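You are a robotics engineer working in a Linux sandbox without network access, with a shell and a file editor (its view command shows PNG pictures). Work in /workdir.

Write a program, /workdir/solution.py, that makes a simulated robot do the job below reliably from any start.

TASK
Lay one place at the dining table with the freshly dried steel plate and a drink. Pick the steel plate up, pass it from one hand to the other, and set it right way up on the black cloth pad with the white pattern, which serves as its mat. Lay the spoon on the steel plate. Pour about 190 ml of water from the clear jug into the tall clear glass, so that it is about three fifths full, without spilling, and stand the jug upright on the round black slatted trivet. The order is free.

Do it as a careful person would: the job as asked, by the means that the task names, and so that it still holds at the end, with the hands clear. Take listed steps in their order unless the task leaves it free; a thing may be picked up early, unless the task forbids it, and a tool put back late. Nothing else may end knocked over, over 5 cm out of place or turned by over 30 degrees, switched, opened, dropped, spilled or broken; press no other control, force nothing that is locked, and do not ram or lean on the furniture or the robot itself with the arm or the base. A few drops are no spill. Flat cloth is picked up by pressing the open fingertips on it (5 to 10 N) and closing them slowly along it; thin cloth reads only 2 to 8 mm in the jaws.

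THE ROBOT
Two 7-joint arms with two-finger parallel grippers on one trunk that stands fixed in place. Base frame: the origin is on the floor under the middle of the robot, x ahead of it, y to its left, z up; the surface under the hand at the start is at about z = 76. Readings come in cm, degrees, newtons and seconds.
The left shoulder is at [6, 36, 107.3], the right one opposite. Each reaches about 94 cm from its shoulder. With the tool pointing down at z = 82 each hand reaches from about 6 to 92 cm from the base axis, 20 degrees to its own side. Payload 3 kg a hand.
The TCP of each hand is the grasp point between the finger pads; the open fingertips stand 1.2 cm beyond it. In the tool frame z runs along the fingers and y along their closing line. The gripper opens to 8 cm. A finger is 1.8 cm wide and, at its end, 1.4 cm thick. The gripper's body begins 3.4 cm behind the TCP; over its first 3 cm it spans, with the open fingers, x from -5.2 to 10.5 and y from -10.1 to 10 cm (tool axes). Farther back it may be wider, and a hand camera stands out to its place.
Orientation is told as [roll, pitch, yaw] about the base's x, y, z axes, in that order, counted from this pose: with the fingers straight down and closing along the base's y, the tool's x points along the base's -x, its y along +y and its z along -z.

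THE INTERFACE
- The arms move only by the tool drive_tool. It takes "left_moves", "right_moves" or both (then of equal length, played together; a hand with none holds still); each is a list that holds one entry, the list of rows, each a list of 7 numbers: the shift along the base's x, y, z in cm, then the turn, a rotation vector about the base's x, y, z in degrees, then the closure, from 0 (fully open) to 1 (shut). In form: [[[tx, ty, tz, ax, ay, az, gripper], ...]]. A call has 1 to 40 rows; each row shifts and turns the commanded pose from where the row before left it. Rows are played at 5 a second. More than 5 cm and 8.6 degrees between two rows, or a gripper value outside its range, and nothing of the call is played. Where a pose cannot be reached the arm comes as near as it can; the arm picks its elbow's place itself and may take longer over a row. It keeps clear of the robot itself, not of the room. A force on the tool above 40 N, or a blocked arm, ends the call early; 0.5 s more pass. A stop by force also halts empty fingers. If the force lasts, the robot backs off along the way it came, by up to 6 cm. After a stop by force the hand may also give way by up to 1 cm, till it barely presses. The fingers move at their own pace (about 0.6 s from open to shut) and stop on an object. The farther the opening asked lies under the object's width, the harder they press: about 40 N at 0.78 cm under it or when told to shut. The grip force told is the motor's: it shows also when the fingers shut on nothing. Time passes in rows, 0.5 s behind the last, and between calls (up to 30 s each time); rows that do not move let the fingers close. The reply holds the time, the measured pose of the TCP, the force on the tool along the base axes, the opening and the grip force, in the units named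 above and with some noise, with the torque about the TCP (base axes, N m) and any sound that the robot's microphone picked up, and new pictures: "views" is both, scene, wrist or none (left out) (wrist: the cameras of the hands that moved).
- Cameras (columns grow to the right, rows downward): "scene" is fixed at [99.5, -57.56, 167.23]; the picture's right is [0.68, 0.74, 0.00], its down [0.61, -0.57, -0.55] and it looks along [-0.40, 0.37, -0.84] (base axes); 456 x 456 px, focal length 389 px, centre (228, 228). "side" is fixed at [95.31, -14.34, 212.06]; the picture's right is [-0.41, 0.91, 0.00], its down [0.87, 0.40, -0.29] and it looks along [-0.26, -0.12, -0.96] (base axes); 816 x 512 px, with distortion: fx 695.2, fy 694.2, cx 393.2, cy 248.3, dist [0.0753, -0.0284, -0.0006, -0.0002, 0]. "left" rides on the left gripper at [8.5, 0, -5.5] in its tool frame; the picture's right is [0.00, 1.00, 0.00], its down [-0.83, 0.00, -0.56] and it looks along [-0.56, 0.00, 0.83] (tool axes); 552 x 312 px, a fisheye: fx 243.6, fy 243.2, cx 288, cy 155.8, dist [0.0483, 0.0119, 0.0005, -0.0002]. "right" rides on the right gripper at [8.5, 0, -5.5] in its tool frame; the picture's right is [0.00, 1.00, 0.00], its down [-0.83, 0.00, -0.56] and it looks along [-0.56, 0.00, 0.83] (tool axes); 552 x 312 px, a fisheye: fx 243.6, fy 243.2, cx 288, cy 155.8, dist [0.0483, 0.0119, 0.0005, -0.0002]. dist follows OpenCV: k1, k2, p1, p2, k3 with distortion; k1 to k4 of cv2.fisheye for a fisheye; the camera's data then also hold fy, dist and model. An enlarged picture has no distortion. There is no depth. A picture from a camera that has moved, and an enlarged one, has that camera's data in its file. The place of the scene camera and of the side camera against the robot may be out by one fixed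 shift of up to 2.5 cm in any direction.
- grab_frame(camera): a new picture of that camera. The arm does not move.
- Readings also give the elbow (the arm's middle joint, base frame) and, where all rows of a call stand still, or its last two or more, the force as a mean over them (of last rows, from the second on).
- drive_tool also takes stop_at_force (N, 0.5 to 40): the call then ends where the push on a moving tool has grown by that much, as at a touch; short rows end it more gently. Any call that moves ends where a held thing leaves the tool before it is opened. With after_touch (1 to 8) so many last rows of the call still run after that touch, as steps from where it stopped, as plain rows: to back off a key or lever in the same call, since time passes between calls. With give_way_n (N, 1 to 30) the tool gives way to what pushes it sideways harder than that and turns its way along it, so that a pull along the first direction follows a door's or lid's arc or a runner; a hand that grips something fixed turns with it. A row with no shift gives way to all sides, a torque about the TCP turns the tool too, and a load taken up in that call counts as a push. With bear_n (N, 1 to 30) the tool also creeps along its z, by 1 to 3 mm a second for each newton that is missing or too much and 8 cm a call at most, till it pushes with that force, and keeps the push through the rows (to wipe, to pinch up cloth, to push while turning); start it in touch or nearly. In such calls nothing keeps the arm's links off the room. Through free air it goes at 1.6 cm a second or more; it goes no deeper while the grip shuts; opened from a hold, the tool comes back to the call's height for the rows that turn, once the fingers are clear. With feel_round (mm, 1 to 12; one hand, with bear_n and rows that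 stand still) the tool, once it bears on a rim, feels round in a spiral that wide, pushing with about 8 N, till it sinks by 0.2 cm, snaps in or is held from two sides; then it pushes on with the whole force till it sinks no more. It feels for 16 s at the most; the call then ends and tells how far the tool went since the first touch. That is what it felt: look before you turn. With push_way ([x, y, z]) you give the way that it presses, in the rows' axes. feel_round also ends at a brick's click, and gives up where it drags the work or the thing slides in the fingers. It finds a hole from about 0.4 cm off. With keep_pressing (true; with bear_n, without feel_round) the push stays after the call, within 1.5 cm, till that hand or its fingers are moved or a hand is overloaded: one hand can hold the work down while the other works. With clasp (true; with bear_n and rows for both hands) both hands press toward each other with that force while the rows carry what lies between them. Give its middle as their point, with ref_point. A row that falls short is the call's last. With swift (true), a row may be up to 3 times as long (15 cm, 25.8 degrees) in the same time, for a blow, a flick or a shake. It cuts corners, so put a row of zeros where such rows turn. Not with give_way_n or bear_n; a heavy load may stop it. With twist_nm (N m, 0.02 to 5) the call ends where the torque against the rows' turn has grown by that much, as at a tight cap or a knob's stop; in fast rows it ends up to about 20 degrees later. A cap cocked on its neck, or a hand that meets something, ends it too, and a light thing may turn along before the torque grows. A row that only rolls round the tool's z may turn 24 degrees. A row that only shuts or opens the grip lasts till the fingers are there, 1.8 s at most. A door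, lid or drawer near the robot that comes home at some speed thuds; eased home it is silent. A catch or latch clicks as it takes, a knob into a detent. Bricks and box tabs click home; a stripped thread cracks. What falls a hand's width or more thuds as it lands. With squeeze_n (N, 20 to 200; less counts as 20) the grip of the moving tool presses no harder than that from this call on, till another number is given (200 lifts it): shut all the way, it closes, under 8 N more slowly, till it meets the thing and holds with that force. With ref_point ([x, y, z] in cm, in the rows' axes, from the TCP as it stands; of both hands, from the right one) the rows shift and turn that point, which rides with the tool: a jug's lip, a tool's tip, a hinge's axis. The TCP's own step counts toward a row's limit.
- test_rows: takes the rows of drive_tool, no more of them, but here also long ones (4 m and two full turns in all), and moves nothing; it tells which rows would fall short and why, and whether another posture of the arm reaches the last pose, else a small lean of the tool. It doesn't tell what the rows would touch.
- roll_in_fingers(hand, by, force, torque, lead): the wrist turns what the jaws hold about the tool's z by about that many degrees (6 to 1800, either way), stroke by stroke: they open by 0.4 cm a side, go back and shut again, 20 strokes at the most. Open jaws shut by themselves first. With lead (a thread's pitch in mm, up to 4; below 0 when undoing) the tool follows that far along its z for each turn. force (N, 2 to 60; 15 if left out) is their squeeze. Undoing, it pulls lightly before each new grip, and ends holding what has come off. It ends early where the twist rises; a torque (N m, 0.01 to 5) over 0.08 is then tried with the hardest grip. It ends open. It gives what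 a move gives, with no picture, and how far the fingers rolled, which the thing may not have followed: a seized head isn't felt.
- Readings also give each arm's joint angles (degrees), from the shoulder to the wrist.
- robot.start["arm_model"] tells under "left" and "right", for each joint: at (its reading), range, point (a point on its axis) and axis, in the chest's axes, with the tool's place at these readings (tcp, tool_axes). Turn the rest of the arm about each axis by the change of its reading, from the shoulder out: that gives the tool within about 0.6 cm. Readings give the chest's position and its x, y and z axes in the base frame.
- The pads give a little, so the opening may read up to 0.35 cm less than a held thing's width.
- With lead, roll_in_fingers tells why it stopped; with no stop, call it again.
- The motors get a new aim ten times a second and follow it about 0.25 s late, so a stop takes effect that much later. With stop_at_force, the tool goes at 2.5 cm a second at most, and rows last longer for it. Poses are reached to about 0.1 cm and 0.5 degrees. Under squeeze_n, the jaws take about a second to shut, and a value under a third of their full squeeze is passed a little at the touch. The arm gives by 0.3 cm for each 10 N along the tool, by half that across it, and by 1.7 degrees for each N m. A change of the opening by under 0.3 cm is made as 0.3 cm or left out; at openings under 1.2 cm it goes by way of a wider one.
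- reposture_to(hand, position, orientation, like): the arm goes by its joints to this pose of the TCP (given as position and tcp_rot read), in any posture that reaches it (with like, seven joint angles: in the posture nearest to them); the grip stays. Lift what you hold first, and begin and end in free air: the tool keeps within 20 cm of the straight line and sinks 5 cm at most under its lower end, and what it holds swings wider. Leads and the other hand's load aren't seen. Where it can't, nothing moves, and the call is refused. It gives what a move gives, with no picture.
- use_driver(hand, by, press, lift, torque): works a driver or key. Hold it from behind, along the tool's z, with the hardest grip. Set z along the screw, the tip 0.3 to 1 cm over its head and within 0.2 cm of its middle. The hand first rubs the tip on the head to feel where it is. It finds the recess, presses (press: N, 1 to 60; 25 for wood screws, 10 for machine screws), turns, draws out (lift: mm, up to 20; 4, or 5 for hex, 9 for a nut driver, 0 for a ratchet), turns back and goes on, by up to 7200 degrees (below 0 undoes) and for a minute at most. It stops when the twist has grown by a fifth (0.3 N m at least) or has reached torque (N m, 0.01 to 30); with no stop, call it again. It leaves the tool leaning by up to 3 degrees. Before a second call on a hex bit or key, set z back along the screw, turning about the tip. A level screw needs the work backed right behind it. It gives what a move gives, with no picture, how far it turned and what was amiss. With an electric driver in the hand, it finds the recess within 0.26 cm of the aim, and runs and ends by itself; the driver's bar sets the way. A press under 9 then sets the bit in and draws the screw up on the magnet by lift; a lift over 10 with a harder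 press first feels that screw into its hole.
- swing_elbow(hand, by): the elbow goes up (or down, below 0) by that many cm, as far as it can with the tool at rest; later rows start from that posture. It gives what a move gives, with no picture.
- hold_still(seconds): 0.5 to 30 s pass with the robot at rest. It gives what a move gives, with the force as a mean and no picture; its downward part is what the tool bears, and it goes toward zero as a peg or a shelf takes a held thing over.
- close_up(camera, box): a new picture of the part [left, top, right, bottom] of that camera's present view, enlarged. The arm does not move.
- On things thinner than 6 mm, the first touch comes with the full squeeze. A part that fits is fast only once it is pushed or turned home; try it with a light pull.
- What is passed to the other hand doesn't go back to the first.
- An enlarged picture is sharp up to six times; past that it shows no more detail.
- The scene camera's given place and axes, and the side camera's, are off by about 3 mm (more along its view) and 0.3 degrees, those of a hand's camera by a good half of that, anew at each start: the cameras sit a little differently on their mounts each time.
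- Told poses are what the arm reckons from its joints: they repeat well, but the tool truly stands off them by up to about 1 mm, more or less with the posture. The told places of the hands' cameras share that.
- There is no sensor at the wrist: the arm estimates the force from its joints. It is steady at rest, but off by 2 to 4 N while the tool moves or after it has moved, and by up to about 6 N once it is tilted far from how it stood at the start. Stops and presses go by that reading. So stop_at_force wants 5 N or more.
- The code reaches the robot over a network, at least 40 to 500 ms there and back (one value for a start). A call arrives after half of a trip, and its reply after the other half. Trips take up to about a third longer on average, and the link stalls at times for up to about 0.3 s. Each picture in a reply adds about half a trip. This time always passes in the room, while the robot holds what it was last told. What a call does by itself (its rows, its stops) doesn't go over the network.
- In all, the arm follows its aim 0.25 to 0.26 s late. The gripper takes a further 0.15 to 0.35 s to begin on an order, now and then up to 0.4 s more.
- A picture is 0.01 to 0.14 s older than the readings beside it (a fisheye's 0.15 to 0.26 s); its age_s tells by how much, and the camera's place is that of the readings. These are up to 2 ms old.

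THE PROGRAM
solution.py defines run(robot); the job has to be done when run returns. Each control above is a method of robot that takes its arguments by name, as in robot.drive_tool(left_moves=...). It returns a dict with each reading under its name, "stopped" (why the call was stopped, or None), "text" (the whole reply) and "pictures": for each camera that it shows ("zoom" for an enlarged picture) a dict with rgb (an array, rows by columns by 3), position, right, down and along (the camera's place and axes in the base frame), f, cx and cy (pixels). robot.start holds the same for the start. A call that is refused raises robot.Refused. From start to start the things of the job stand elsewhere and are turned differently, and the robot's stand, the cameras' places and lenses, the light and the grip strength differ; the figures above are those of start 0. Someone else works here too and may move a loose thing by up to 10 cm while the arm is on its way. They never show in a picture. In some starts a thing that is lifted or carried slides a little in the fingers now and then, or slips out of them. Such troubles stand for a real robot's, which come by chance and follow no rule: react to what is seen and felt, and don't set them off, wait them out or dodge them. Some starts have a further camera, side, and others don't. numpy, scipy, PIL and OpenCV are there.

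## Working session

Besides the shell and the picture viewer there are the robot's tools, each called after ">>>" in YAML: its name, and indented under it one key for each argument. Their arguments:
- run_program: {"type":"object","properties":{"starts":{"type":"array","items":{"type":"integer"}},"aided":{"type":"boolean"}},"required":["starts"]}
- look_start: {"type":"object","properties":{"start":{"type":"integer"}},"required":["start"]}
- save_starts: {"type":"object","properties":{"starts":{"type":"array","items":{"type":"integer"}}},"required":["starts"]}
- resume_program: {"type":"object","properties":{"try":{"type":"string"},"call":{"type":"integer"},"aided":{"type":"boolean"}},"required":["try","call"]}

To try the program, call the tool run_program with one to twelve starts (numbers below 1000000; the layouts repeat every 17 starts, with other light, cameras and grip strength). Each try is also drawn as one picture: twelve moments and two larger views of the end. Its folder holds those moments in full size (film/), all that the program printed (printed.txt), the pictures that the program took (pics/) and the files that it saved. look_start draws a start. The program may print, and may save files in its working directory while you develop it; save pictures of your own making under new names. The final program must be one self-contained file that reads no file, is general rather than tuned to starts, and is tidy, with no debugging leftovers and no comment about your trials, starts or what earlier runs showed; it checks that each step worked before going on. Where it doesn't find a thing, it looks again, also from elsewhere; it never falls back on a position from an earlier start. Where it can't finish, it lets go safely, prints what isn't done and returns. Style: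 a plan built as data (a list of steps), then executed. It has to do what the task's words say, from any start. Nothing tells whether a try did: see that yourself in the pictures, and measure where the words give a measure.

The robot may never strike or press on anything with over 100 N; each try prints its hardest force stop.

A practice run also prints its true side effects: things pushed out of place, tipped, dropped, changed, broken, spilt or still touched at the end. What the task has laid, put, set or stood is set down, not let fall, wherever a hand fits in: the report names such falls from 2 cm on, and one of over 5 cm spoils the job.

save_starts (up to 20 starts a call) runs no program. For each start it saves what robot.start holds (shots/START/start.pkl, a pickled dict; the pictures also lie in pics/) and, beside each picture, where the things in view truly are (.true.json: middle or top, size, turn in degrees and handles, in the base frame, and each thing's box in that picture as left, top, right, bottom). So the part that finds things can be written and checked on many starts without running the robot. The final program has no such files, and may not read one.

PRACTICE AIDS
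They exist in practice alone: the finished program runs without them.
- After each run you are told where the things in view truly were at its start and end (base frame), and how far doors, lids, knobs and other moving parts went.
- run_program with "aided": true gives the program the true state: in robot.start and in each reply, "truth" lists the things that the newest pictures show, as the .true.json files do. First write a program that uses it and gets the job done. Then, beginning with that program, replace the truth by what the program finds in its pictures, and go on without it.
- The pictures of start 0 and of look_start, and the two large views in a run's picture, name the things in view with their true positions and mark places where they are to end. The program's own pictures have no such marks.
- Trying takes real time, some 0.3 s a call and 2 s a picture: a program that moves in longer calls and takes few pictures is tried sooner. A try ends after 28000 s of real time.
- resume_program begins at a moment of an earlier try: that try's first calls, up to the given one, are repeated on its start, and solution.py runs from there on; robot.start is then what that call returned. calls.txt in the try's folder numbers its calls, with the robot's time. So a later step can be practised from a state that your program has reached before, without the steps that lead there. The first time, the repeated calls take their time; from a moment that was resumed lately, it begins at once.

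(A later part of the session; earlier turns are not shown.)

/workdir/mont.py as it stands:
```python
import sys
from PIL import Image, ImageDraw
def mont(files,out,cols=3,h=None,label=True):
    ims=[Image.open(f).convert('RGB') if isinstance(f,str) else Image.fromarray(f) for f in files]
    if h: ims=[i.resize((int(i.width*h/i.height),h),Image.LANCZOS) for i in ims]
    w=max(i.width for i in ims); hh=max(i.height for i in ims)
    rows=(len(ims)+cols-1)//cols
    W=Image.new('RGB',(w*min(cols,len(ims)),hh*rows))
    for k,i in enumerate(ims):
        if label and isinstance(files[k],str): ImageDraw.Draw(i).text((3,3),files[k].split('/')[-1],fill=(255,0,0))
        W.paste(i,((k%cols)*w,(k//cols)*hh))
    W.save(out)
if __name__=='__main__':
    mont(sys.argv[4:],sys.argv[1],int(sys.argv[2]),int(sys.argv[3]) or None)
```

```bash
cd /workdir && sed -n 260,480p src/e_steps.py; cat dev/harness.py; cat dev/t_water.py; cat dev/l.sh dev/build.sh dev/d.sh
```

```text
        return sorted([lookout._replace(merit=lookout.merit + min(clear[i], 4) / 2 + min(room[i], 8) / 2)
                       for i, lookout in enumerate(lookouts) if clear[i] > 0.5 and room[i] > 4], key=merit_of, reverse=True)

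    def pour_options(self, arm, grip, start):
        routes = {azimuth: (0, [pouring(self.things['glass'], azimuth, tilt) @ grip for tilt in (0, 30, 45, 55, 65, 78, 92)])
                  for azimuth in range(0, 360, 10)}
        options = self.options(arm, routes, 'straight', start, 3, ['glass'], placed(inverse(grip), JUG_BALLS), NOTHING, ['jug'])
        watched = [(option, self.lookouts_for(option, grip)) for option in {o.tag: o for o in options[::-1]}.values()]
        return sorted([option._replace(merit=option.merit + lookouts[0].merit + min(len(lookouts), 20) / 4 - 17)
                       for option, lookouts in watched if lookouts],
                      key=merit_of, reverse=True)

    def standing_options(self, arm, grip, start, places):
        """Options to stand the jug down at one of these frames, or to take it from there."""
        routes = {}
        for tag, (cost, frame) in places.items():
            tool = frame @ grip
            clear = backed(tool, GRASPS['jug'].back + 1)
            routes[tag] = (cost, [shifted(tool, Z * (TABLE + CARRY_HEIGHT - frame[2, 3])), tool, clear, shifted(clear, Z * 20)])
        return self.options(arm, routes, 'straight', start, 1, ['trivet'], NOTHING, NOTHING, ['jug'])

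    def trivet_options(self, arm, grip, start):
        middle = self.place('trivet') + Z * SHAPES['trivet'].top
        options = self.standing_options(arm, grip, start, {yaw: (0, standing(middle, yaw)) for yaw in range(0, 360, 5)})
        if options and options[0].merit > 8:
            return options
        beside = {(yaw, way): (2, standing(middle + 1.8 * heading(way), yaw)) for yaw in range(0, 360, 8) for way in (100, 180, 260)}
        return sorted(options + self.standing_options(arm, grip, start, beside), key=merit_of, reverse=True)

    def turn_options(self):
        jug, options = self.things['jug'], []
        for way in (1, -1):
            routes = {}
            for by in range(-240, 241, 15):
                keys = [jug @ standing((0, 0, 0), by * share) @ jug_pinch(way) for share in np.linspace(0, 1, 9)]
                routes[by] = (abs(by) / 60 + 1 - way, [shifted(keys[0], Z * 16), *keys, shifted(keys[-1], Z * 14)])
            for arm in self.arms.values():
                options += self.options(arm, routes, anchor=5, skip=['jug'], load=placed(inverse(jug_pinch(way)), HANDLE_BALLS))
        return options

    def grip_options(self, turns):
        """Options to take the jug, turned by one of these {angle: cost}, ranked also by the work that is left."""
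        routes, options = {}, []
        for by, cost in turns.items():
            for side in (1, -1):
                grip = self.things['jug'] @ standing((0, 0, 0), by) @ jug_grip(side)
                lifted = shifted(grip, Z * (TABLE + CARRY_HEIGHT - self.place('jug')[2]))
                for back, height in ((7, 24), (11, 14)):
                    routes[by, side, height] = (cost, [shifted(backed(grip, back), Z * height), backed(grip, 7), grip, lifted])
        for arm in self.arms.values():
            picks = self.options(arm, routes, anchor=2, skip=['jug'])
            # Upright, the jug cannot be carried from one bend of the wrist to the other: try the best of each kind.
            for option in {(o.tag[0] == 0, o.tag[1], np.sign(o.joints[2][4])): o for o in picks[::-1]}.values():
                merit, joints = option.merit, option.joints[-1]
                works = [self.pour_options, self.trivet_options]['glass filled' in self.facts:]
                for work, weight, bonus in zip(works, (2, 1), (30, 0)):
                    ways = work(arm, jug_grip(option.tag[1]), joints)
                    if not ways:
                        break
                    merit, joints = merit + weight * ways[0].merit + bonus, ways[0].joints[0]
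                options.append(option._replace(merit=merit))
        return options

    def pick_jug(self):
        for name in ('glass', 'trivet', 'jug'):
            self.find(name)
        for arm in self.arms.values():
            self.rest(arm)
        self.lookouts = {side: self.watch_options(arm) for side, arm in self.arms.items()}
        turns = self.turn_options()
        options = self.grip_options({**{option.tag: 3 + (12 - option.merit) / 2 for option in sorted(turns, key=merit_of)}, 0: 0})
        by = max(options, key=merit_of).tag[0] if options else 0
        if by:
            self.turn_jug([option for option in turns if option.tag == by])
            options = self.grip_options({0: 0})
        self.take_jug([option for option in options if option.tag[0] == 0])

    def turn_jug(self, options):
        option = self.swing_in(options, 'turn the jug')
        arm, (_, pinch, *arc, up) = option.arm, option.route
        arm.grip(0.35)
        self.confirm('jug', arm)
        self.busy[arm.side] = 'jug'
        arm.go(pinch, speed=0.5, stop_at_force=8)
        if not 1.6 < arm.grip(1) < 2.8:
            raise Trouble('the fingers missed the handle')
        jug, grip = self.things['jug'], inverse(self.things['jug']) @ pinch
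        arm.go(*[jug @ standing((0, 0, 0), by) @ grip for by in np.linspace(0, option.tag, abs(option.tag) // 3 + 1)[1:]])
        self.things['jug'] = arm.aim @ inverse(grip)
        self.let_go(arm, 0.35)
        self.find('jug')
        for arm in self.arms.values():
            self.rest(arm)

    def take_jug(self, options):
        option = self.swing_in(options, "the jug's handle")
        arm = self.worker = option.arm
        _, before, grip, lifted = option.route
        self.jug_home = self.things['jug']
        arm.grip(0.75)
        self.confirm('jug', arm)
        self.busy[arm.side] = 'jug'
        arm.go(before, speed=0.5, stop_at_force=10)
        self.confirm('jug', arm, jug_handle())
        arm.go(grip, speed=0.5, stop_at_force=10)
        arm.grip(0)
        if not self.grips(arm):
            raise Trouble('the fingers are not in the handle')
        self.hold(arm, 'jug', inverse(jug_grip(option.tag[1])) @ JUG_SAG, JUG_BALLS)
        arm.go(shifted(grip, Z * 3), speed=0.5)
        arm.go(lifted, speed=1.5, eased=True)

    def put_jug_back(self):
        places = {by: (abs(by) / 10, self.jug_home @ standing((0, 0, 0), by)) for by in range(-30, 31, 10)}
        options = self.standing_options(self.worker, inverse(self.held[self.worker.side].frame), None, places)
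        self.lower_jug(self.choose(options, 'put the jug back'))

    def way_for(self, work):
        """The best option for work with the jug; where the present grip has none, the jug is put back."""
        options = work(self.worker, inverse(self.held[self.worker.side].frame), None)
        if not options:
            self.put_jug_back()
            raise Trouble('the jug has to be taken in another way')
        return self.choose(options, work.__name__)

    def lower_jug(self, option):
        arm, (over, goal, *_) = option.arm, option.route
        self.rest(self.other(arm))
        arm.guide_to(over, option.joints[0])
        arm.go(shifted(goal, Z * 3), speed=0.5, stop_at_force=10)
        self.link.wait()
        bearing_it = arm.force[2]
        arm.go(shifted(goal, Z * 0.3), speed=0.3)
        for _ in range(6):
            self.link.wait()
            if arm.force[2] > bearing_it + 8:
                break
            arm.go(shifted(arm.aim, -Z * 0.3), speed=0.3)
        self.let_go(arm)
        self.rest(arm)

    def water(self, glass, view, empty, most):
        return water_in(glass, view, empty, most)

    def pour(self):
        arm, watcher = self.worker, self.other(self.worker)
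        self.find('glass', [watcher])
        self.rest(watcher)
        self.lookouts[watcher.side] = self.watch_options(watcher)
        option, grip = self.way_for(self.pour_options), inverse(self.held[arm.side].frame)
        arm.guide_to(option.route[0], option.joints[0])
        routes = {lookout.tag: (-lookout.merit, lookout.route) for lookout in self.lookouts_for(option, grip)}
        self.swing_in(self.options(watcher, routes, avoid=self.swept(option, grip).reshape(-1, 4)), 'watch the glass')
        seen = self.confirm('glass', watcher)
        glass = between(self.things['glass'], seen, 0.3)

        def tilt_to(*tilts, **options):
            arm.go(*[self.tool_for(arm, pouring(glass, option.tag, tilt)) for tilt in tilts], **options)

        def snap_glass():
            return self.snap(watcher, carry(seen, np.vstack([circle(3.4, 0, 8), circle(3.4, 12.5, 8)])))

        tilt_to(30, 45, speed=1.2, spin=2.5)
        self.seen_in_hand(arm, [watcher], (0.4, 0.4, 0.4, 1.0, 1.5, 1.5), (7, 0, 14))
        empty, tilt = snap_glass(), 45.0
        try:
            while self.poured < WATER - 6 and tilt < 92:
                more = 2.5 if self.poured < 10 else np.clip((WATER - self.poured) / 45, 0.25, 2.0)
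                tilt += more
                tilt_to(tilt, speed=0.4, spin=0.4)
                self.link.wait(1.0 if self.poured < 10 else 2.5)
                self.poured = self.water(seen, snap_glass(), empty, self.poured + 45 * more + 40)
        finally:
            tilt_to(*[back for back in (72, 65, 55, 45) if back < tilt], speed=1.5, spin=3)
            self.poured = self.water(seen, snap_glass(), empty, self.poured + 40)
            tilt_to(30, 0, speed=1.5, spin=3)
        self.rest(watcher)

    def stand_jug(self):
        self.find('trivet', [self.other(self.worker)])
        self.lower_jug(self.way_for(self.trivet_options))
        self.find('jug')
        if gap(self.place('jug'), self.place('trivet')) > 3:
            raise Trouble('the jug is off the trivet')


# ------------------------------------------------------------------ the plan

# A step is due when all that it needs holds, and neither its result nor the goal that it serves does.
Step = namedtuple('Step', 'action needs result goal tries')
PLAN = [
    Step(Job.find_things, [], 'things found', 'things found', 2),
    Step(Job.pick_plate, ['things found'], 'plate held', 'plate on its mat', 6),
    Step(Job.pass_plate, ['plate held'], 'plate passed', 'plate passed', 5),
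    Step(Job.set_plate, ['plate held', 'plate passed'], 'plate on its mat', 'plate on its mat', 4),
    Step(Job.pick_spoon, ['plate on its mat'], 'spoon held', 'spoon on the plate', 6),
    Step(Job.lay_spoon, ['spoon held'], 'spoon on the plate', 'spoon on the plate', 5),
    Step(Job.pick_jug, ['things found'], 'jug held', 'jug on the trivet', 5),
    Step(Job.pour, ['jug held'], 'glass filled', 'glass filled', 4),
    Step(Job.stand_jug, ['jug held'], 'jug on the trivet', 'jug on the trivet', 4),
]


def run(robot):
    job, tried = Job(robot), Counter()
    while True:
        due = [step for step in PLAN if job.facts.issuperset(step.needs) and job.facts.isdisjoint([step.result, step.goal])
               and tried[step.result] < step.tries]
        if not due:
            break
        step = due[0]
        tried[step.result] += 1
        try:
            step.action(job)
            if not step.result.endswith('held'):
                job.done.add(step.result)
        except (Trouble, robot.Refused) as trouble:
            print(f'{step.action.__name__}: {trouble}')
            job.recover()
    missing = [step.goal for step in PLAN if step.result == step.goal and step.goal not in job.facts]
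    print('Not done: ' + ', '.join(missing) if missing else f'The place is laid, with {job.poured:.0f} ml in the glass.')

# ---- dev harness: logs to log.txt, never feeds truth into the program
import os,sys,time as _t,pickle,functools,traceback
np.set_printoptions(suppress=True,precision=1,linewidth=200)
_N={'plate':'steel plate','trivet':'trivet','pad':'pot holder','jug':'water jug','glass':'tall glass','spoon':'spoon'}
_log=open('log.txt','w'); _T={}; _J=[None]; _K=[0]; _last={}; _bz={}
def L(*a): print('[%d]'%_K[0],*a,file=_log,flush=True)
class _R:
    def __init__(s,r): s._r=r; s.start=r.start; s.Refused=r.Refused; s._up(r.start)
    def _up(s,rep):
        if _J[0] and 'left_position' in rep: _J[0].link.reply=rep
        for t in rep.get('truth') or []:
            o=_T.get(t['name']); _T[t['name']]=t
            n=[k for k in _N if _N[k]==t['name']]
            if n and o and _J[0] and n[0] not in _J[0].busy.values() and _bz.get(n[0])!=1 and gap(o['centre'],t['centre'])>1.5: L('!! MOVED',n[0],o['centre'],'->',t['centre'],t.get('yaw'),t.get('tilt'),rep['left_position'] if 'left_position' in rep else '',rep.get('right_position'))
            if n: _bz[n[0]]=0
            j=_J[0]
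            for side,h in (j.held.items() if j and n else []):
                if h.name==n[0]:
                    F=j.arms[side].measured@h.frame; e=(carry(F,_CEN[h.name][None])[0]-t['centre'])@j.arms[side].measured[:3,:3]
                    if np.abs(e-_last.get((side,h.name),9)).max()>0.45: _last[side,h.name]=e; L('  held',h.name,side,'err(tool)',e,'w',j.arms[side].width,'tilt %.0f/%s yaw %.0f/%s'%(np.degrees(np.arccos(min(1,F[2,2]))),t.get('tilt'),bearing(F[:3,0]),t.get('yaw')))
    def __getattr__(s,k):
        f=getattr(s._r,k)
        def g(**kw):
            _K[0]+=1
            try: rep=f(**kw)
            except s.Refused as e: L('refused',k,str(e)[:200]); raise
            s._up(rep)
            for b in (_J[0].busy.values() if _J[0] else []): _bz[b]=1
            if k=='test_rows' and 'fall short' in rep['text']: L('short',rep['text'][:200])
            if k!='test_rows':
                x=[l for l in rep['text'].split('\n') if l and not l.startswith(('left_','right_','time','chest','stops so far','hardest','picture','zoom','scene','left:','right:','truth')) and 'joints allow' not in l]
                if x and k not in('close_up','grab_frame'): L('  text',k,str(x)[:260])
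            return rep
        return g
def tframe(n):
    o=_T.get(_N[n])
    if not o: return None
    return vec(*o['centre'])-(2.2*heading(o['yaw']) if n=='jug' and not o['tilt']>8 else 0),o.get('yaw',0),o.get('tilt',0)
def wrapf(cls,name,after):
    f=getattr(cls,name) if cls else globals()[name]
    @functools.wraps(f)
    def g(*a,**k):
        r=f(*a,**k); after(r,*a,**k); return r
    if cls: setattr(cls,name,g)
    else: globals()[name]=g
def _keep(tag,obj):
    os.makedirs('keep',exist_ok=True); pickle.dump(obj,open('keep/%03d_%s.pkl'%(_K[0],tag),'wb'))
def _vd(v): return {k:x for k,x in v.__dict__.items()}
def _m(r,name,view,*a,**k):
    t=tframe(name); L(' measure',name,'%.2f'%r[0],r[1][:3,3],'yaw %.0f'%bearing(r[1][:3,0]),'' if t is None else 'err %s yaw %.1f true z %.1f tilt %s'%((r[1][:3,3]-t[0])[:2],wrap(bearing(r[1][:3,0])-t[1]) if name in('jug','spoon') else 0,t[0][2],t[2]))
wrapf(None,'measure',_m)
_CEN={'plate':vec(0,0,1.35),'jug':vec(2.2,0,10.5),'spoon':vec(0,0,.8)}
def _rf(r,edges,frame,views,spread,*a,**k):
    if a:
        d=inverse(frame)@r[0]; L('  refine',np.round(r[1],2).tolist(),'shift',d[:3,3],'turn',Rotation.from_matrix(d[:3,:3]).as_rotvec(degrees=True)); _keep('refine',(edges,frame,[_vd(v) for v in views],r,dict(_T)))
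wrapf(None,'refine',_rf)
def _h(r,job,arm,*a,**k):
    h=job.held[arm.side]; F=arm.measured@h.frame; o=_T.get(_N[h.name])
    L(' in hand',h.name,r,'w',arm.width,'' if not o else 'err %s tilt %.1f/%s yaw %.0f/%s'%(carry(F,_CEN[h.name][None])[0]-o['centre'],np.degrees(np.arccos(F[2,2])),o['tilt'],bearing(F[:3,0]),o['yaw']))
wrapf(Robot,'seen_in_hand',_h)
wrapf(Robot,'swing_in',lambda r,job,o,what: what.startswith(('look','rest','survey')) or L(' way',what,r.arm.side,r.tag,'merit %.1f of %d'%(r.merit,len(o)),np.degrees(r.arm.joints).round()))
wrapf(Arm,'grip',lambda r,arm,c,**k: L('  grip',arm.side,c,'w',r,'F',arm.link.reply[arm.side+'_gripper_force'],arm.force,'z %.1f'%arm.measured[2,3]))
_lj=Job.lower_jug
def _l(job,o): L(' lower',o.tag,'merit %.1f'%o.merit); _lj(job,o)
Job.lower_jug=_l
def _w(r,glass,view,empty,*a,**k):
    j=_J[0]; a_=j.worker; F=a_.measured@j.held[a_.side].frame if a_.side in j.held else np.eye(4); _keep('water',(glass,_vd(view),_vd(empty))); r<1 and F[2,2]>.4 or L(' water','%.0f'%(r if np.isscalar(r) else r[0]),'tilt %.1f/%s'%(np.degrees(np.arccos(F[2,2])),_T.get('water jug',{}).get('tilt')))
wrapf(None,'water_in',_w)
_init=Job.__init__
def _i(s,r): _init(s,r); _J[0]=s
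Job.__init__=_i
def _step(f):
    @functools.wraps(f)
    def g(job,*a,**k):
        L('==',f.__name__,'t',job.link.reply['time'],'cpu %.0f'%_t.process_time())
        try: return f(job,*a,**k)
        except Trouble as e: L('TROUBLE',e); raise
    return g
PLAN=[_step(p) if callable(p) else p._replace(action=_step(p.action)) for p in PLAN]
_run=run
def run(robot):
    try: _run(_R(robot))
    finally: L('end t',_J[0].link.reply['time'],_T.get('tall glass'))
import sys; sys.path.insert(0,'/workdir/dev'); from kv import *
np.set_printoptions(suppress=True,precision=2,linewidth=220)
def curves(glass,view,empty):
    def logs(p):
        rgb=np.log(cv2.GaussianBlur(p.rgb.astype(np.float32),(0,0),1.2)+15); return rgb-np.median(rgb,(0,1))
    ch=logs(view)-logs(empty); ch-=np.median(ch,(0,1)); blue=(ch[...,2]+ch[...,1])/2-ch[...,0]; dark=-ch.mean(2)
    levels=np.arange(GLASS_FLOOR,12.2,.04)[:,None,None]
    edge=view.project(carry(glass,circle(1.,0.,60)*glass_inside(levels)+Z*levels))
    tang=np.roll(edge,-1,1)-np.roll(edge,1,1)
    out=unit(tang)[...,::-1]*vec(1,-1); out*=np.sign((out*(edge-edge.mean(1,keepdims=True))).sum(-1,keepdims=True)); sc=view.scale_at(glass[:3,3]+Z*6); out*=sc
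    def st(im,c): return np.clip(sum(sample(im,edge-r*out)-sample(im,edge+r*out) for r in (.1,.2,.35))/3,-c,c)
    b=st(blue,.08).mean(1)/.08; d=st(np.abs(dark),.15).mean(1)/.15
    def em(p): return (sample(cv2.GaussianBlur(edge_field(p.rgb),(0,0),.07*sc),edge)*doubled(tang)).sum(-1)
    e=(em(view)-em(empty)).mean(1)
    return millilitres(levels[:,0,0]),b,d,e
if __name__=='__main__':
  for r in sorted(glob.glob('/workdir/runs/02[5-9]*')):
    fs=sorted(glob.glob(r+'/keep/*water.pkl'))
    if not fs: continue
    print(r[-12:])
    for f in fs[-8:]:
        g,v,e=pickle.load(open(f,'rb'))[:3]; ml,*cs=curves(g,mkview(v),mkview(e)); cs.append((cs[0]+cs[1]+2*cs[2])/3); o=''
        for c in cs:
            i=c.argmax(); o+='  | %3.0f %.2f/%.2f'%(ml[i],c[i],c[np.abs(ml-ml[i])>25].max())
        print(o)
#!/bin/bash
# l.sh [n] [grep -v pattern]: logs of last n runs
for d in $(ls -dtr /workdir/runs/* | tail -${1:-1}); do echo "#### $d"; grep -Ev "${2:-^$}" $d/log.txt | cut -c1-${3:-200}; done
#!/bin/bash
# build.sh [extra dev files...] : concatenates src/*.py (+ extras) into solution.py
cd /workdir; cat src/[a-z]_*.py "$@" > solution.py; python -m py_compile solution.py && wc -l solution.py
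#!/bin/bash
cd /workdir; export OMP_NUM_THREADS=1; (python dev/dry.py 0,1,2,3,4,5,6,7,8 $1 > /tmp/d1.txt 2>&1 & python dev/dry.py 9,10,11,12,13,14,15,16 $1 > /tmp/d2.txt 2>&1; wait); cat /tmp/d1.txt /tmp/d2.txt | sed 's/The place is laid.*/ok/' | cut -c1-${2:-300}
```

```bash
cd /workdir; ls runs | tail -20; cat dev/dry.py; cat dev/kv.py; cat $(ls -d runs/026*9* | head -1)/log.txt | cut -c1-220 | head -120
```

```text
019_start0
019_start1
020_start0
021_start0
022_start0
022_start34
023_start0
023_start3
023_start5
024_start0
025_start1
025_start2
025_start3
025_start5
026_start10
026_start4
026_start6
026_start7
026_start8
026_start9
"""Dry run of the planner with own kinematics, perception = truth.  dry.py [layouts] [seed] """
import sys,time,os,copy; sys.path.insert(0,'/workdir/dev'); from ds import *; import lay
G=source(); globals().update(G)
np.set_printoptions(suppress=True,precision=1,linewidth=200)
N={'plate':'steel plate','trivet':'trivet','pad':'pot holder','jug':'water jug','glass':'tall glass','spoon':'spoon'}
def tf(T,n):
    o=T[N[n]]; yaw=o.get('yaw',0); return standing(vec(*o['centre'][:2],76)-(2.2*heading(yaw) if n=='jug' else 0),yaw)
def world():
    if not os.path.exists('/workdir/dev/world.pkl'):
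        W={}
        for n,d in sets():
            top,cl=table_top([View(p) for t,p,_,_ in d if t.startswith('survey_')])
            W.setdefault(n%17,(top,cl,{k:tf(d[-1][2],k) for k in N}))
        pickle.dump(W,open('/workdir/dev/world.pkl','wb'))
    return pickle.load(open('/workdir/dev/world.pkl','rb'))
class Fake:
    class Refused(Exception): pass
    def __init__(s,n): s.start=s.rep=lay.start(n); s.rep['stopped']=None; s.rep['text']=''; s.rows=0
    def put(s,side,q):
        a=s.job.arms[side]; T=a.forward(q[None])[0][0]; s.rep=dict(s.rep,text='',stopped=None)
        s.rep[side+'_joint angles']=np.degrees(q); s.rep[side+'_position']=T[:3,3]
        with warnings.catch_warnings():
            warnings.simplefilter('ignore'); s.rep[side+'_tcp_rot']=Rotation.from_matrix(T[:3,:3]@FINGERS_DOWN).as_euler('xyz',degrees=True)
        return s.rep
    def follow(s,k):
        side='left' if 'left_moves' in k else 'right'; a=s.job.arms[side]; keys=[a.aim]
        for r in k[side+'_moves'][0]: keys.append(pose(keys[-1][:3,3]+r[:3],turn(r[3:6])@keys[-1][:3,:3]))
        q,_,_,sl=a.track(a.joints[None],np.array(keys)[None]); return side,q[0,-1],sl[0],r[6]
    def drive_tool(s,**k):
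        side,q,sl,c=s.follow(k); s.put(side,q); b=s.job.busy.get(side); s.rows+=len(k[side+'_moves'][0])
        w=8*(1-c)
        if c==1: w={'plate':2.5 if k.get('squeeze_n')==20 and side not in s.job.held else .3,'spoon':.7}.get(b,0)
        if c==1 and b=='jug': w=2.2
        if c==0 and b=='jug': w=6.4
        s.rep[side+'_gripper_width']=w
        if sl<0: s.rep['text']='out of reach'; print('   !! out of reach',side,round(sl),np.degrees(q).round())
        return s.rep
    def test_rows(s,**k): return {'text':'fall short' if s.follow(k)[2]<0 else ''}
    def reposture_to(s,hand,like,**k): return s.put(hand,np.radians(like))
    def hold_still(s,**k): return s.rep
    def grab_frame(s,camera): return s.start
def make(n,things=None,verbose=False):
    top,cl,T=W[n]; T=dict(things or T); fake=Fake(n)
    class J(G['Job0']):
        def __init__(s,r): super().__init__(r); fake.job=s; s.table,s.heaps=top,cl; s.things=dict(T); s.ways=[]
        def find_things(s): s.rest(s.arms['left'])
        def seen(s,name,arm,near,*a,**k): return near
        def confirm(s,name,arm,*a): return s.things[name]
        def lower_jug(s,o): s.ways.append('down %s %s %.0f'%(o.arm.side[0],np.round(o.tag),o.merit)); super().lower_jug(o)
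        def way_for(s,w):
            o=super().way_for(w)
            if w.__name__[0]=='p': s.ways.append('pour %s %.0f'%(o.tag,o.merit))
            return o
        def survey(s,*a): return []
        def seen_in_hand(s,*a,**k): return True
        def snap(s,*a,**k): return None
        def spoon_on_plate(s,arm,laid): return laid
        def water(s,*a,**k):
            a_=s.worker; s.most=max(getattr(s,'most',0),np.degrees(np.arccos(min(1,(a_.aim@s.held[a_.side].frame)[2,2])))); return max(0,(s.most-73)*27)
        def swing_in(s,o,what):
            r=super().swing_in(o,what)
            if not what.startswith(('look','rest')): s.ways.append('%s:%s %s %.0f/%d'%(what.split()[-1],r.arm.side[0],r.tag,r.merit,len(o)))
            return r
    return fake,J
W=world(); G['Job0']=G['Job']; PLAN0=list(G['PLAN'])
def perturb(n,seed):
    top,cl,T=W[n]; r=np.random.default_rng(seed*100+n); T=dict(T)
    while True:
        k=r.choice(['plate','jug','jug','glass','trivet','spoon','pad']); F=standing(T[k][:3,3]+heading(r.uniform(0,360))*r.uniform(4,10),bearing(T[k][:3,0])+r.uniform(-20,20)); p=F[:3,3]
        if all(gap(p,T[o][:3,3])>SHAPES[k].size+SHAPES[o].size*(.6 if o=='spoon' else 1)+1 for o in T if o!=k) and room_to_heaps(np.r_[p+Z,SHAPES[k].size*(.5 if k=='spoon' else 1)][None,None],cl)[0]>1 and top[around(p,SHAPES[k].size*.5)].all():
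            T[k]=F; return T,'%s->%s'%(k,p[:2])
def dry(n,seed=0,only=None):
    T,note=perturb(n,seed) if seed else (None,'')
    fake,J=make(n,T); G['Job']=J; t=time.time()
    G['PLAN'][:]=[p._replace(action=getattr(J,p.action.__name__),tries=min(p.tries,int(os.environ.get('TRIES',1)))) for p in PLAN0 if not only or p.action.__name__ in only]
    print('%2d'%n,note,end=' ')
    G['run'](fake); print('     ',' | '.join(fake.job.ways),'%.0fs'%(time.time()-t),flush=True); return fake
def explain(d,top=6):
    s=d['self']; sl,room=d['slack'],d['room']; arm=d['arm']
    for i in np.argsort(-(np.minimum(sl,12)/4+np.minimum(room,2)))[:top]:
        h=d['hand'][i:i+1]; lk=arm.track(d['joints'][i:i+1],d['keys'][d['numbers'][i:i+1]])[2]; ps=s.posts(d['skip']); r=[room_to_posts(h,[p])[0] for p in ps] or [99]; hp=room_to_heaps(h,s.heaps)[0]; k=int(np.argmin(r)); q=d['at_keys'][i]
        bi=np.argmin([room_to_posts(h[:,:,b:b+1],ps[k:k+1])[0] for b in range(h.shape[2])]); pi=np.argmin([room_to_posts(h[:,b:b+1],ps[k:k+1])[0] for b in range(h.shape[1])])
        print('  ',arm.side,d['tags'][d['numbers'][i]],'slack %.0f room %.1f'%(sl[i],room[i]),'heap %.1f hand %.1f'%(hp,r[k]),np.round(ps[k]),'ball',d['body'][bi],'at %d/%d'%(pi,h.shape[1]),'other %.1f'%room_to_balls(h,d['avoid'])[0],'LINK post %.1f heap %.1f oth %.1f low %.1f'%(room_to_posts(lk,s.posts())[0],room_to_heaps(lk,s.heaps)[0],room_to_balls(lk,d['avoid'])[0],(lk[...,2]-lk[...,3]).min()-76),'keyslack',arm.slack(q).round(),np.degrees(q[np.argmin(arm.slack(q))]).round())
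def at(n,facts=(),things=None):
    fake,J=make(n,things); j=J(fake); j.rest(j.arms['left']); j.rest(j.arms['right']); j.things['plate']=standing(j.plate_goal()); return j
if __name__=='__main__':
    ns=range(17) if len(sys.argv)<2 or sys.argv[1]=='all' else map(int,sys.argv[1].split(','))
    for n in ns:
        for seed in (map(int,sys.argv[2].split(',')) if len(sys.argv)>2 else [0]): dry(n,seed,os.environ.get('ONLY'))
"""kv.py files... : draw kept refine data (red = start, green = result)"""
import sys; sys.path.insert(0,'/workdir/dev'); sys.path.insert(0,'/workdir'); from ds import *
G=source(); globals().update(G)
from mont import mont
def mkview(d):
    v=View.__new__(View); v.__dict__.update(d); return v
def draw(v,edges,frames,cols=((255,0,0),(0,200,0),(0,0,255))):
    im=v.rgb.copy()
    for f,c in zip(frames,cols):
        for p in v.project(carry(f,edges[:,0])): cv2.circle(im,(int(p[0]),int(p[1])),max(1,im.shape[0]//300),c,-1)
    return im
if __name__=='__main__':
    ims=[]
    for f in sys.argv[1:]:
        edges,frame,views,r,T=pickle.load(open(f,'rb'))
        ims+=[draw(mkview(v),edges,[frame,r[0]]) for v in views]
    mont(ims,'/tmp/v/a.png',min(4,len(ims)),400)
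[0] == find_things t 0.0 cpu 0
[1]   grip right 0 w 8.01 F 0.1 [-0.  0. -0.] z 112.3
[2]   grip left 0 w 8.01 F 0.0 [ 0.  0. -0.] z 117.2
[24]  measure jug 0.61 [ 77.9 -49.9  76. ] yaw -92 err [-0.1  0.3] yaw -1.5 true z 86.5 tilt 0
[28]  measure glass 0.53 [ 86.4 -30.9  76. ] yaw 0 err [0.  0.2] yaw 0.0 true z 82.3 tilt 0
[32]  measure trivet 0.62 [ 78.9 -15.8  76. ] yaw 0 err [-0.1  0.2] yaw 0.0 true z 76.9 tilt 0
[36]  measure pad 0.48 [ 48.6 -17.7  76. ] yaw 1 err [0.1 0.2] yaw 0.0 true z 76.9 tilt 0
[36] == pick_plate t 44.4 cpu 9
[40]  measure plate 0.59 [ 53.7 -43.2  76. ] yaw 0 err [0.  0.3] yaw 0.0 true z 77.4 tilt 0
[41]   grip right 0.2 w 6.4 F 0.1 [-1.6  2.1 -0.6] z 111.8
[44]  way the plate right (260, 1) merit 11.6 of 21 [-38.  -9.  14. 127.  11.  64. -19.]
[47]   refine [0.37] shift [-0.1 -0.1  0. ] turn [0. 0. 0.]
[49]   grip right 1 w 2.73 F 17.8 [-1.2  1.2  2.2] z 78.0
[53]   grip right 1 w 0.51 F 31.2 [-2.1  3.2 -0. ] z 81.2
[54]   held plate right err(tool) [-0.   2.4 -2.5] w 0.66 tilt 11/30 yaw -100/-169.0
[56]   refine [0.14] shift [0.  0.3 0.5] turn [-0.7 -0.1  0. ]
[56]  in hand plate False w 0.64 err [0.3 0.8 3.4] tilt 10.2/30 yaw -100/-169.0
[56] == pass_plate t 75.6 cpu 10
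[59]   refine [0.11] shift [ 0.1 -0.4  0.5] turn [-0.4  0.1 -0. ]
[59]  in hand plate False w 0.59 err [-0.  -0.2  3.9] tilt 8.0/14 yaw -110/-176.0
[60]   grip left 0.3 w 5.61 F 0.1 [ 0.4 -0.5 -1.2] z 120.0
[63]  way take the plate left (180, -1, 90) merit 11.0 of 7 [-22.  23.  44. 107.  64.  74. -30.]
[67]   refine [0.16, 0.17] shift [-0.4 -1.2 -2.3] turn [ -1.4 -10.5  -0. ]
[67]  in hand plate False w 0.59 err [-0.  -0.2  3.9] tilt 8.0/14 yaw -110/-176.0
[70]   grip left 1 w 0.0 F 24.1 [ 0.1 -1.8 -1.6] z 98.9
[70] TROUBLE the second hand missed the rim
[72]   grip left 0.4 w 4.82 F 0.1 [ 0.1 -1.8 -1.6] z 98.9
[75]   grip left 0 w 8.01 F 0.0 [-0.1 -1.6 -3.7] z 108.0
[76] == pass_plate t 110.4 cpu 11
[79]   refine [0.1] shift [0.3 0.1 0.4] turn [-0.5  0.4 -0. ]
[79]  in hand plate False w 0.59 err [ 0.  -0.2  3.8] tilt 8.0/14 yaw -110/-176.0
[80]   grip left 0.3 w 5.61 F 0.1 [-0.9 -1.8 -2.2] z 108.0
[81]   held plate right err(tool) [-0.   2.9 -2.6] w 0.59 tilt 8/14 yaw -110/-176.0
[83]  way take the plate left (180, -1, 60) merit 11.9 of 8 [-26.  25.  49. 107.  62.  72. -30.]
[87]   refine [0.16, 0.17] shift [-0.2 -1.1 -2.2] turn [ -1.6 -10.3  -0. ]
[87]  in hand plate False w 0.59 err [ 0.  -0.1  3.9] tilt 8.0/14 yaw -110/-176.0
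[90]   grip left 1 w 0.0 F 22.6 [-0.3 -1.3 -2.1] z 98.8
[90] TROUBLE the second hand missed the rim
[92]   grip left 0.4 w 4.75 F 0.1 [-0.3 -1.3 -2. ] z 98.8
[95]   grip left 0 w 7.96 F 0.0 [-1.2 -3.4 -2.4] z 108.0
[96] == pass_plate t 139.2 cpu 12
[99]   refine [0.11] shift [0.2 0.3 0.4] turn [-0.2  0.9  0. ]
[99]  in hand plate False w 0.59 err [ 0.  -0.2  3.9] tilt 7.9/14 yaw -110/-177.0
[100]   grip left 0.3 w 5.57 F 0.1 [-1.8 -3.6 -2. ] z 108.0
[103]  way take the plate left (180, 1, 60) merit 10.2 of 8 [ -49.   71.   89.  112.    6.   48. -177.]
[107]   refine [0.15, 0.12] shift [-0.   0.3 -2. ] turn [-1.9 -9.9  0. ]
[107]  in hand plate False w 0.59 err [ 0.  -0.1  3.9] tilt 7.9/14 yaw -110/-177.0
[110]   grip left 1 w 0.0 F 24.2 [-2.3 -2.5 -0.5] z 98.9
[110] TROUBLE the second hand missed the rim
[112]   grip left 0.4 w 4.8 F 0.1 [-2.3 -2.5 -0.5] z 98.9
[115]   grip left 0 w 7.99 F 0.0 [-1.7 -3.5 -2. ] z 107.9
[116] == pass_plate t 171.8 cpu 14
[119]   refine [0.11] shift [ 0.2 -0.5  0.4] turn [-0.8 -0.5 -0. ]
[119]  in hand plate False w 0.59 err [ 0.  -0.2  3.9] tilt 8.3/14 yaw -110/-176.0
[120]   grip left 0.3 w 5.59 F 0.1 [-1.9 -3.1 -1.7] z 107.9
[123]  way take the plate left (210, -1, 60) merit 9.5 of 8 [-71.  42. 110. 141.  93.  17. -56.]
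[127]   refine [0.16, 0.12] shift [ 0.2 -0.2 -1.9] turn [ -0.7 -10.9   0. ]
[127]  in hand plate False w 0.59 err [ 0.  -0.2  3.9] tilt 8.3/14 yaw -110/-176.0
[130]   grip left 1 w 0.0 F 22.3 [-0.6 -0.2 -1.8] z 98.7
[130] TROUBLE the second hand missed the rim
[132]   grip left 0.4 w 4.8 F 0.0 [-0.6 -0.2 -1.8] z 98.7
[135]   grip left 0 w 8.01 F 0.1 [-0.8 -2.5 -2.5] z 108.0
[136] == pass_plate t 203.3 cpu 15
[139]   refine [0.1] shift [ 0.4 -0.2  0.5] turn [-1.1  0.7 -0. ]
[139]  in hand plate False w 0.59 err [ 0.1 -0.2  3.9] tilt 8.0/14 yaw -110/-176.0
[140]   grip left 0.3 w 5.61 F 0.1 [-1.9 -3.2 -1.8] z 108.0
[143]  way take the plate left (210, -1, 90) merit 10.0 of 8 [-35. -23.  58. 144. 114.  70. -41.]
[147]   refine [0.15, 0.13] shift [ 0.2 -0.5 -1.9] turn [ -0.6 -10.   -0. ]
[147]  in hand plate False w 0.59 err [ 0.1 -0.1  3.9] tilt 8.0/14 yaw -110/-176.0
[150]   grip left 1 w 0.0 F 24.2 [-1.2 -0.4 -2.2] z 98.7
[150] TROUBLE the second hand missed the rim
[152]   grip left 0.4 w 4.82 F 0.0 [-1.2 -0.4 -2.2] z 98.7
[155]   grip left 0 w 8.01 F 0.0 [-0.2 -2.  -3.2] z 108.0
[156] == pick_jug t 233.7 cpu 16
[164]  measure glass 0.00 [ 74.4 -40.1  76. ] yaw 0 err [-12.  -9.] yaw 0.0 true z 82.3 tilt 0
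[168]  measure glass 0.04 [47.1 -9.1 76. ] yaw 0 err [-39.3  22. ] yaw 0.0 true z 82.3 tilt 0
[168] TROUBLE the glass was not found
[169] == pick_jug t 251.3 cpu 17
[173]  measure glass 0.00 [ 79.3 -26.4  76. ] yaw 0 err [-7.1  4.7] yaw 0.0 true z 82.3 tilt 0
[185]  measure glass 0.00 [ 74.8 -36.8  76. ] yaw 0 err [-11.6  -5.7] yaw 0.0 true z 82.3 tilt 0
[193]  measure glass 0.00 [ 74.4 -40.2  76. ] yaw 0 err [-12.   -9.1] yaw 0.0 true z 82.3 tilt 0
[197]  measure glass 0.00 [50.7 -6.2 76. ] yaw 0 err [-35.7  24.9] yaw 0.0 true z 82.3 tilt 0
[197] TROUBLE the glass was not found
[198] == pick_jug t 287.2 cpu 19
[202]  measure glass 0.00 [ 79.3 -26.4  76. ] yaw 0 err [-7.1  4.7] yaw 0.0 true z 82.3 tilt 0
[214]  measure glass 0.00 [ 74.8 -36.8  76. ] yaw 0 err [-11.6  -5.7] yaw 0.0 true z 82.3 tilt 0
[222]  measure glass 0.00 [ 74.4 -40.3  76. ] yaw 0 err [-12.   -9.2] yaw 0.0 true z 82.3 tilt 0
[226]  measure glass 0.00 [61.3 -3.5 76. ] yaw 0 err [-25.1  27.6] yaw 0.0 true z 82.3 tilt 0
[226] TROUBLE the glass was not found
[227] == pick_jug t 323.2 cpu 20
[231]  measure glass 0.00 [ 79.4 -26.3  76. ] yaw 0 err [-7.   4.8] yaw 0.0 true z 82.3 tilt 0
[243]  measure glass 0.00 [ 74.8 -36.8  76. ] yaw 0 err [-11.6  -5.7] yaw 0.0 true z 82.3 tilt 0
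[251]  measure glass 0.00 [ 62.9 -30.6  76. ] yaw 0 err [-23.5   0.5] yaw 0.0 true z 82.3 tilt 0
[255]  measure glass 0.00 [58.1 -2.9 76. ] yaw 0 err [-28.3  28.2] yaw 0.0 true z 82.3 tilt 0
[255] TROUBLE the glass was not found
[256] == pick_jug t 360.5 cpu 22
[260]  measure glass 0.00 [ 79.3 -26.3  76. ] yaw 0 err [-7.1  4.8] yaw 0.0 true z 82.3 tilt 0
[272]  measure glass 0.00 [ 74.8 -36.7  76. ] yaw 0 err [-11.6  -5.6] yaw 0.0 true z 82.3 tilt 0
[280]  measure glass 0.00 [ 74.4 -40.3  76. ] yaw 0 err [-12.   -9.2] yaw 0.0 true z 82.3 tilt 0
[284]  measure glass 0.09 [55.4 -6.8 76. ] yaw 0 err [-31.   24.3] yaw 0.0 true z 82.3 tilt 0
[284] TROUBLE the glass was not found
[285] end t 397.8 {'name': 'tall glass', 'centre': [86.4, -31.1, 82.3], 'size': [6.8, 6.6, 12.5], 'yaw': -60.0, 'tilt': 0, 'foot_top_z': [76.0, 88.5]}
```

```bash
cd /workdir && ls runs/026_start9; grep -h -i "hardest" runs/02[56]*/*.txt | head -20; sed -n 45,60p runs/026_start9/calls.txt | cut -c1-250; grep -B3 -A8 "stopped" runs/026_start4/log.txt | cut -c1-260 | head -60; python dev/kv.py runs/026_start9/keep/056* runs/026_start9/keep/059* runs/026_start9/keep/067*
```

```text
calls.txt
film
film.png
keep
log.txt
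pics
printed.txt
solution.py
45 57.3 s drive_tool
46 58.4 s hold_still
47 58.5 s close_up
48 63.2 s drive_tool
49 66.2 s drive_tool
50 67.7 s drive_tool
51 69.8 s drive_tool
52 71.5 s drive_tool
53 72.9 s drive_tool
54 74.5 s drive_tool
55 75.6 s hold_still
56 75.7 s close_up
57 83.6 s drive_tool
58 84.7 s hold_still
59 84.8 s close_up
60 86.9 s drive_tool
[114]   held spoon right err(tool) [ 0.1 -0.  -0. ] w 0.7 tilt 0/1 yaw -90/-90.0
[115] == lay_spoon t 179.7 cpu 18
[119]  measure plate 0.60 [36.6 -7.2 77.8] yaw 0 err [0.2 0.5] yaw 0.0 true z 79.2 tilt 1
[124]   text drive_tool ["stopped in row 13 (right hand): the force on the tool changed by as much as was asked; the commanded pose now lies on the row's line, as far along as the tool got"]
[125]   grip right 0.65 w 2.81 F 0.0 [ 2.2  1.4 -2.1] z 80.2
[128]   grip right 0 w 8.0 F 0.0 [ 2.3 -0.   0.9] z 108.0
[130]   refine [0.38] shift [0.1 0.2 0.1] turn [-0.  -0.6  0.4]
[130] == pick_jug t 208.3 cpu 19
[134]  measure glass 0.62 [52.3 -9.3 76. ] yaw 0 err [-0.1  0. ] yaw 0.0 true z 82.3 tilt 0
[138]  measure trivet 0.66 [75.1 -8.4 76. ] yaw 0 err [-0.1  0. ] yaw 0.0 true z 76.9 tilt 0
[142]  measure jug 0.61 [ 69.1 -33.1  76. ] yaw 130 err [-0.1 -0.1] yaw 3.3 true z 86.5 tilt 0
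[147]  way the jug's handle right (0, -1, 24) merit 79.2 of 1 [-15. -17.  10. 150. 133.  55. -55.]
--
[154]   refine [0.32] shift [-0.3 -0.6  0. ] turn [0. 0. 0.]
[156]   grip right 0 w 6.44 F 0.0 [ 1.4 -6.3 -3.9] z 88.7
[157]   held jug right err(tool) [-0.2 -0.4 -0.2] w 6.64 tilt 3/2 yaw 133/127.0
[157]   text drive_tool ['stopped in row 3 (right hand): the force on the tool passed its limit at 40 N (the readings are from after the stop); the commanded pose is now the measured one']
[157] TROUBLE the right hand was stopped: stopped in row 3 (right hand): the force on the tool passed its limit at 40 N (the readings are from after the stop); the commanded pose is now the measured one
[159] == pour t 270.5 cpu 27
[163]  measure glass 0.63 [52.5 -9.1 76. ] yaw 0 err [0.1 0.2] yaw 0.0 true z 82.3 tilt 0
[179]  way watch the glass left (280, 60, 36, -60) merit 25.8 of 120 [-12.   5.  23. 127.  54.  68. -52.]
[181]   refine [0.36] shift [0.  0.2 0. ] turn [0. 0. 0.]
[184]   refine [0.47] shift [-0.3  0.3  0.2] turn [-0.2  1.6 -1.2]
[184]  in hand jug True w 6.64 err [ 0.4 -0.3 -0.2] tilt 42.2/42 yaw -122/-128.0
[226]  water 0 tilt 68.1/68
[230]  water 0 tilt 70.8/71
```

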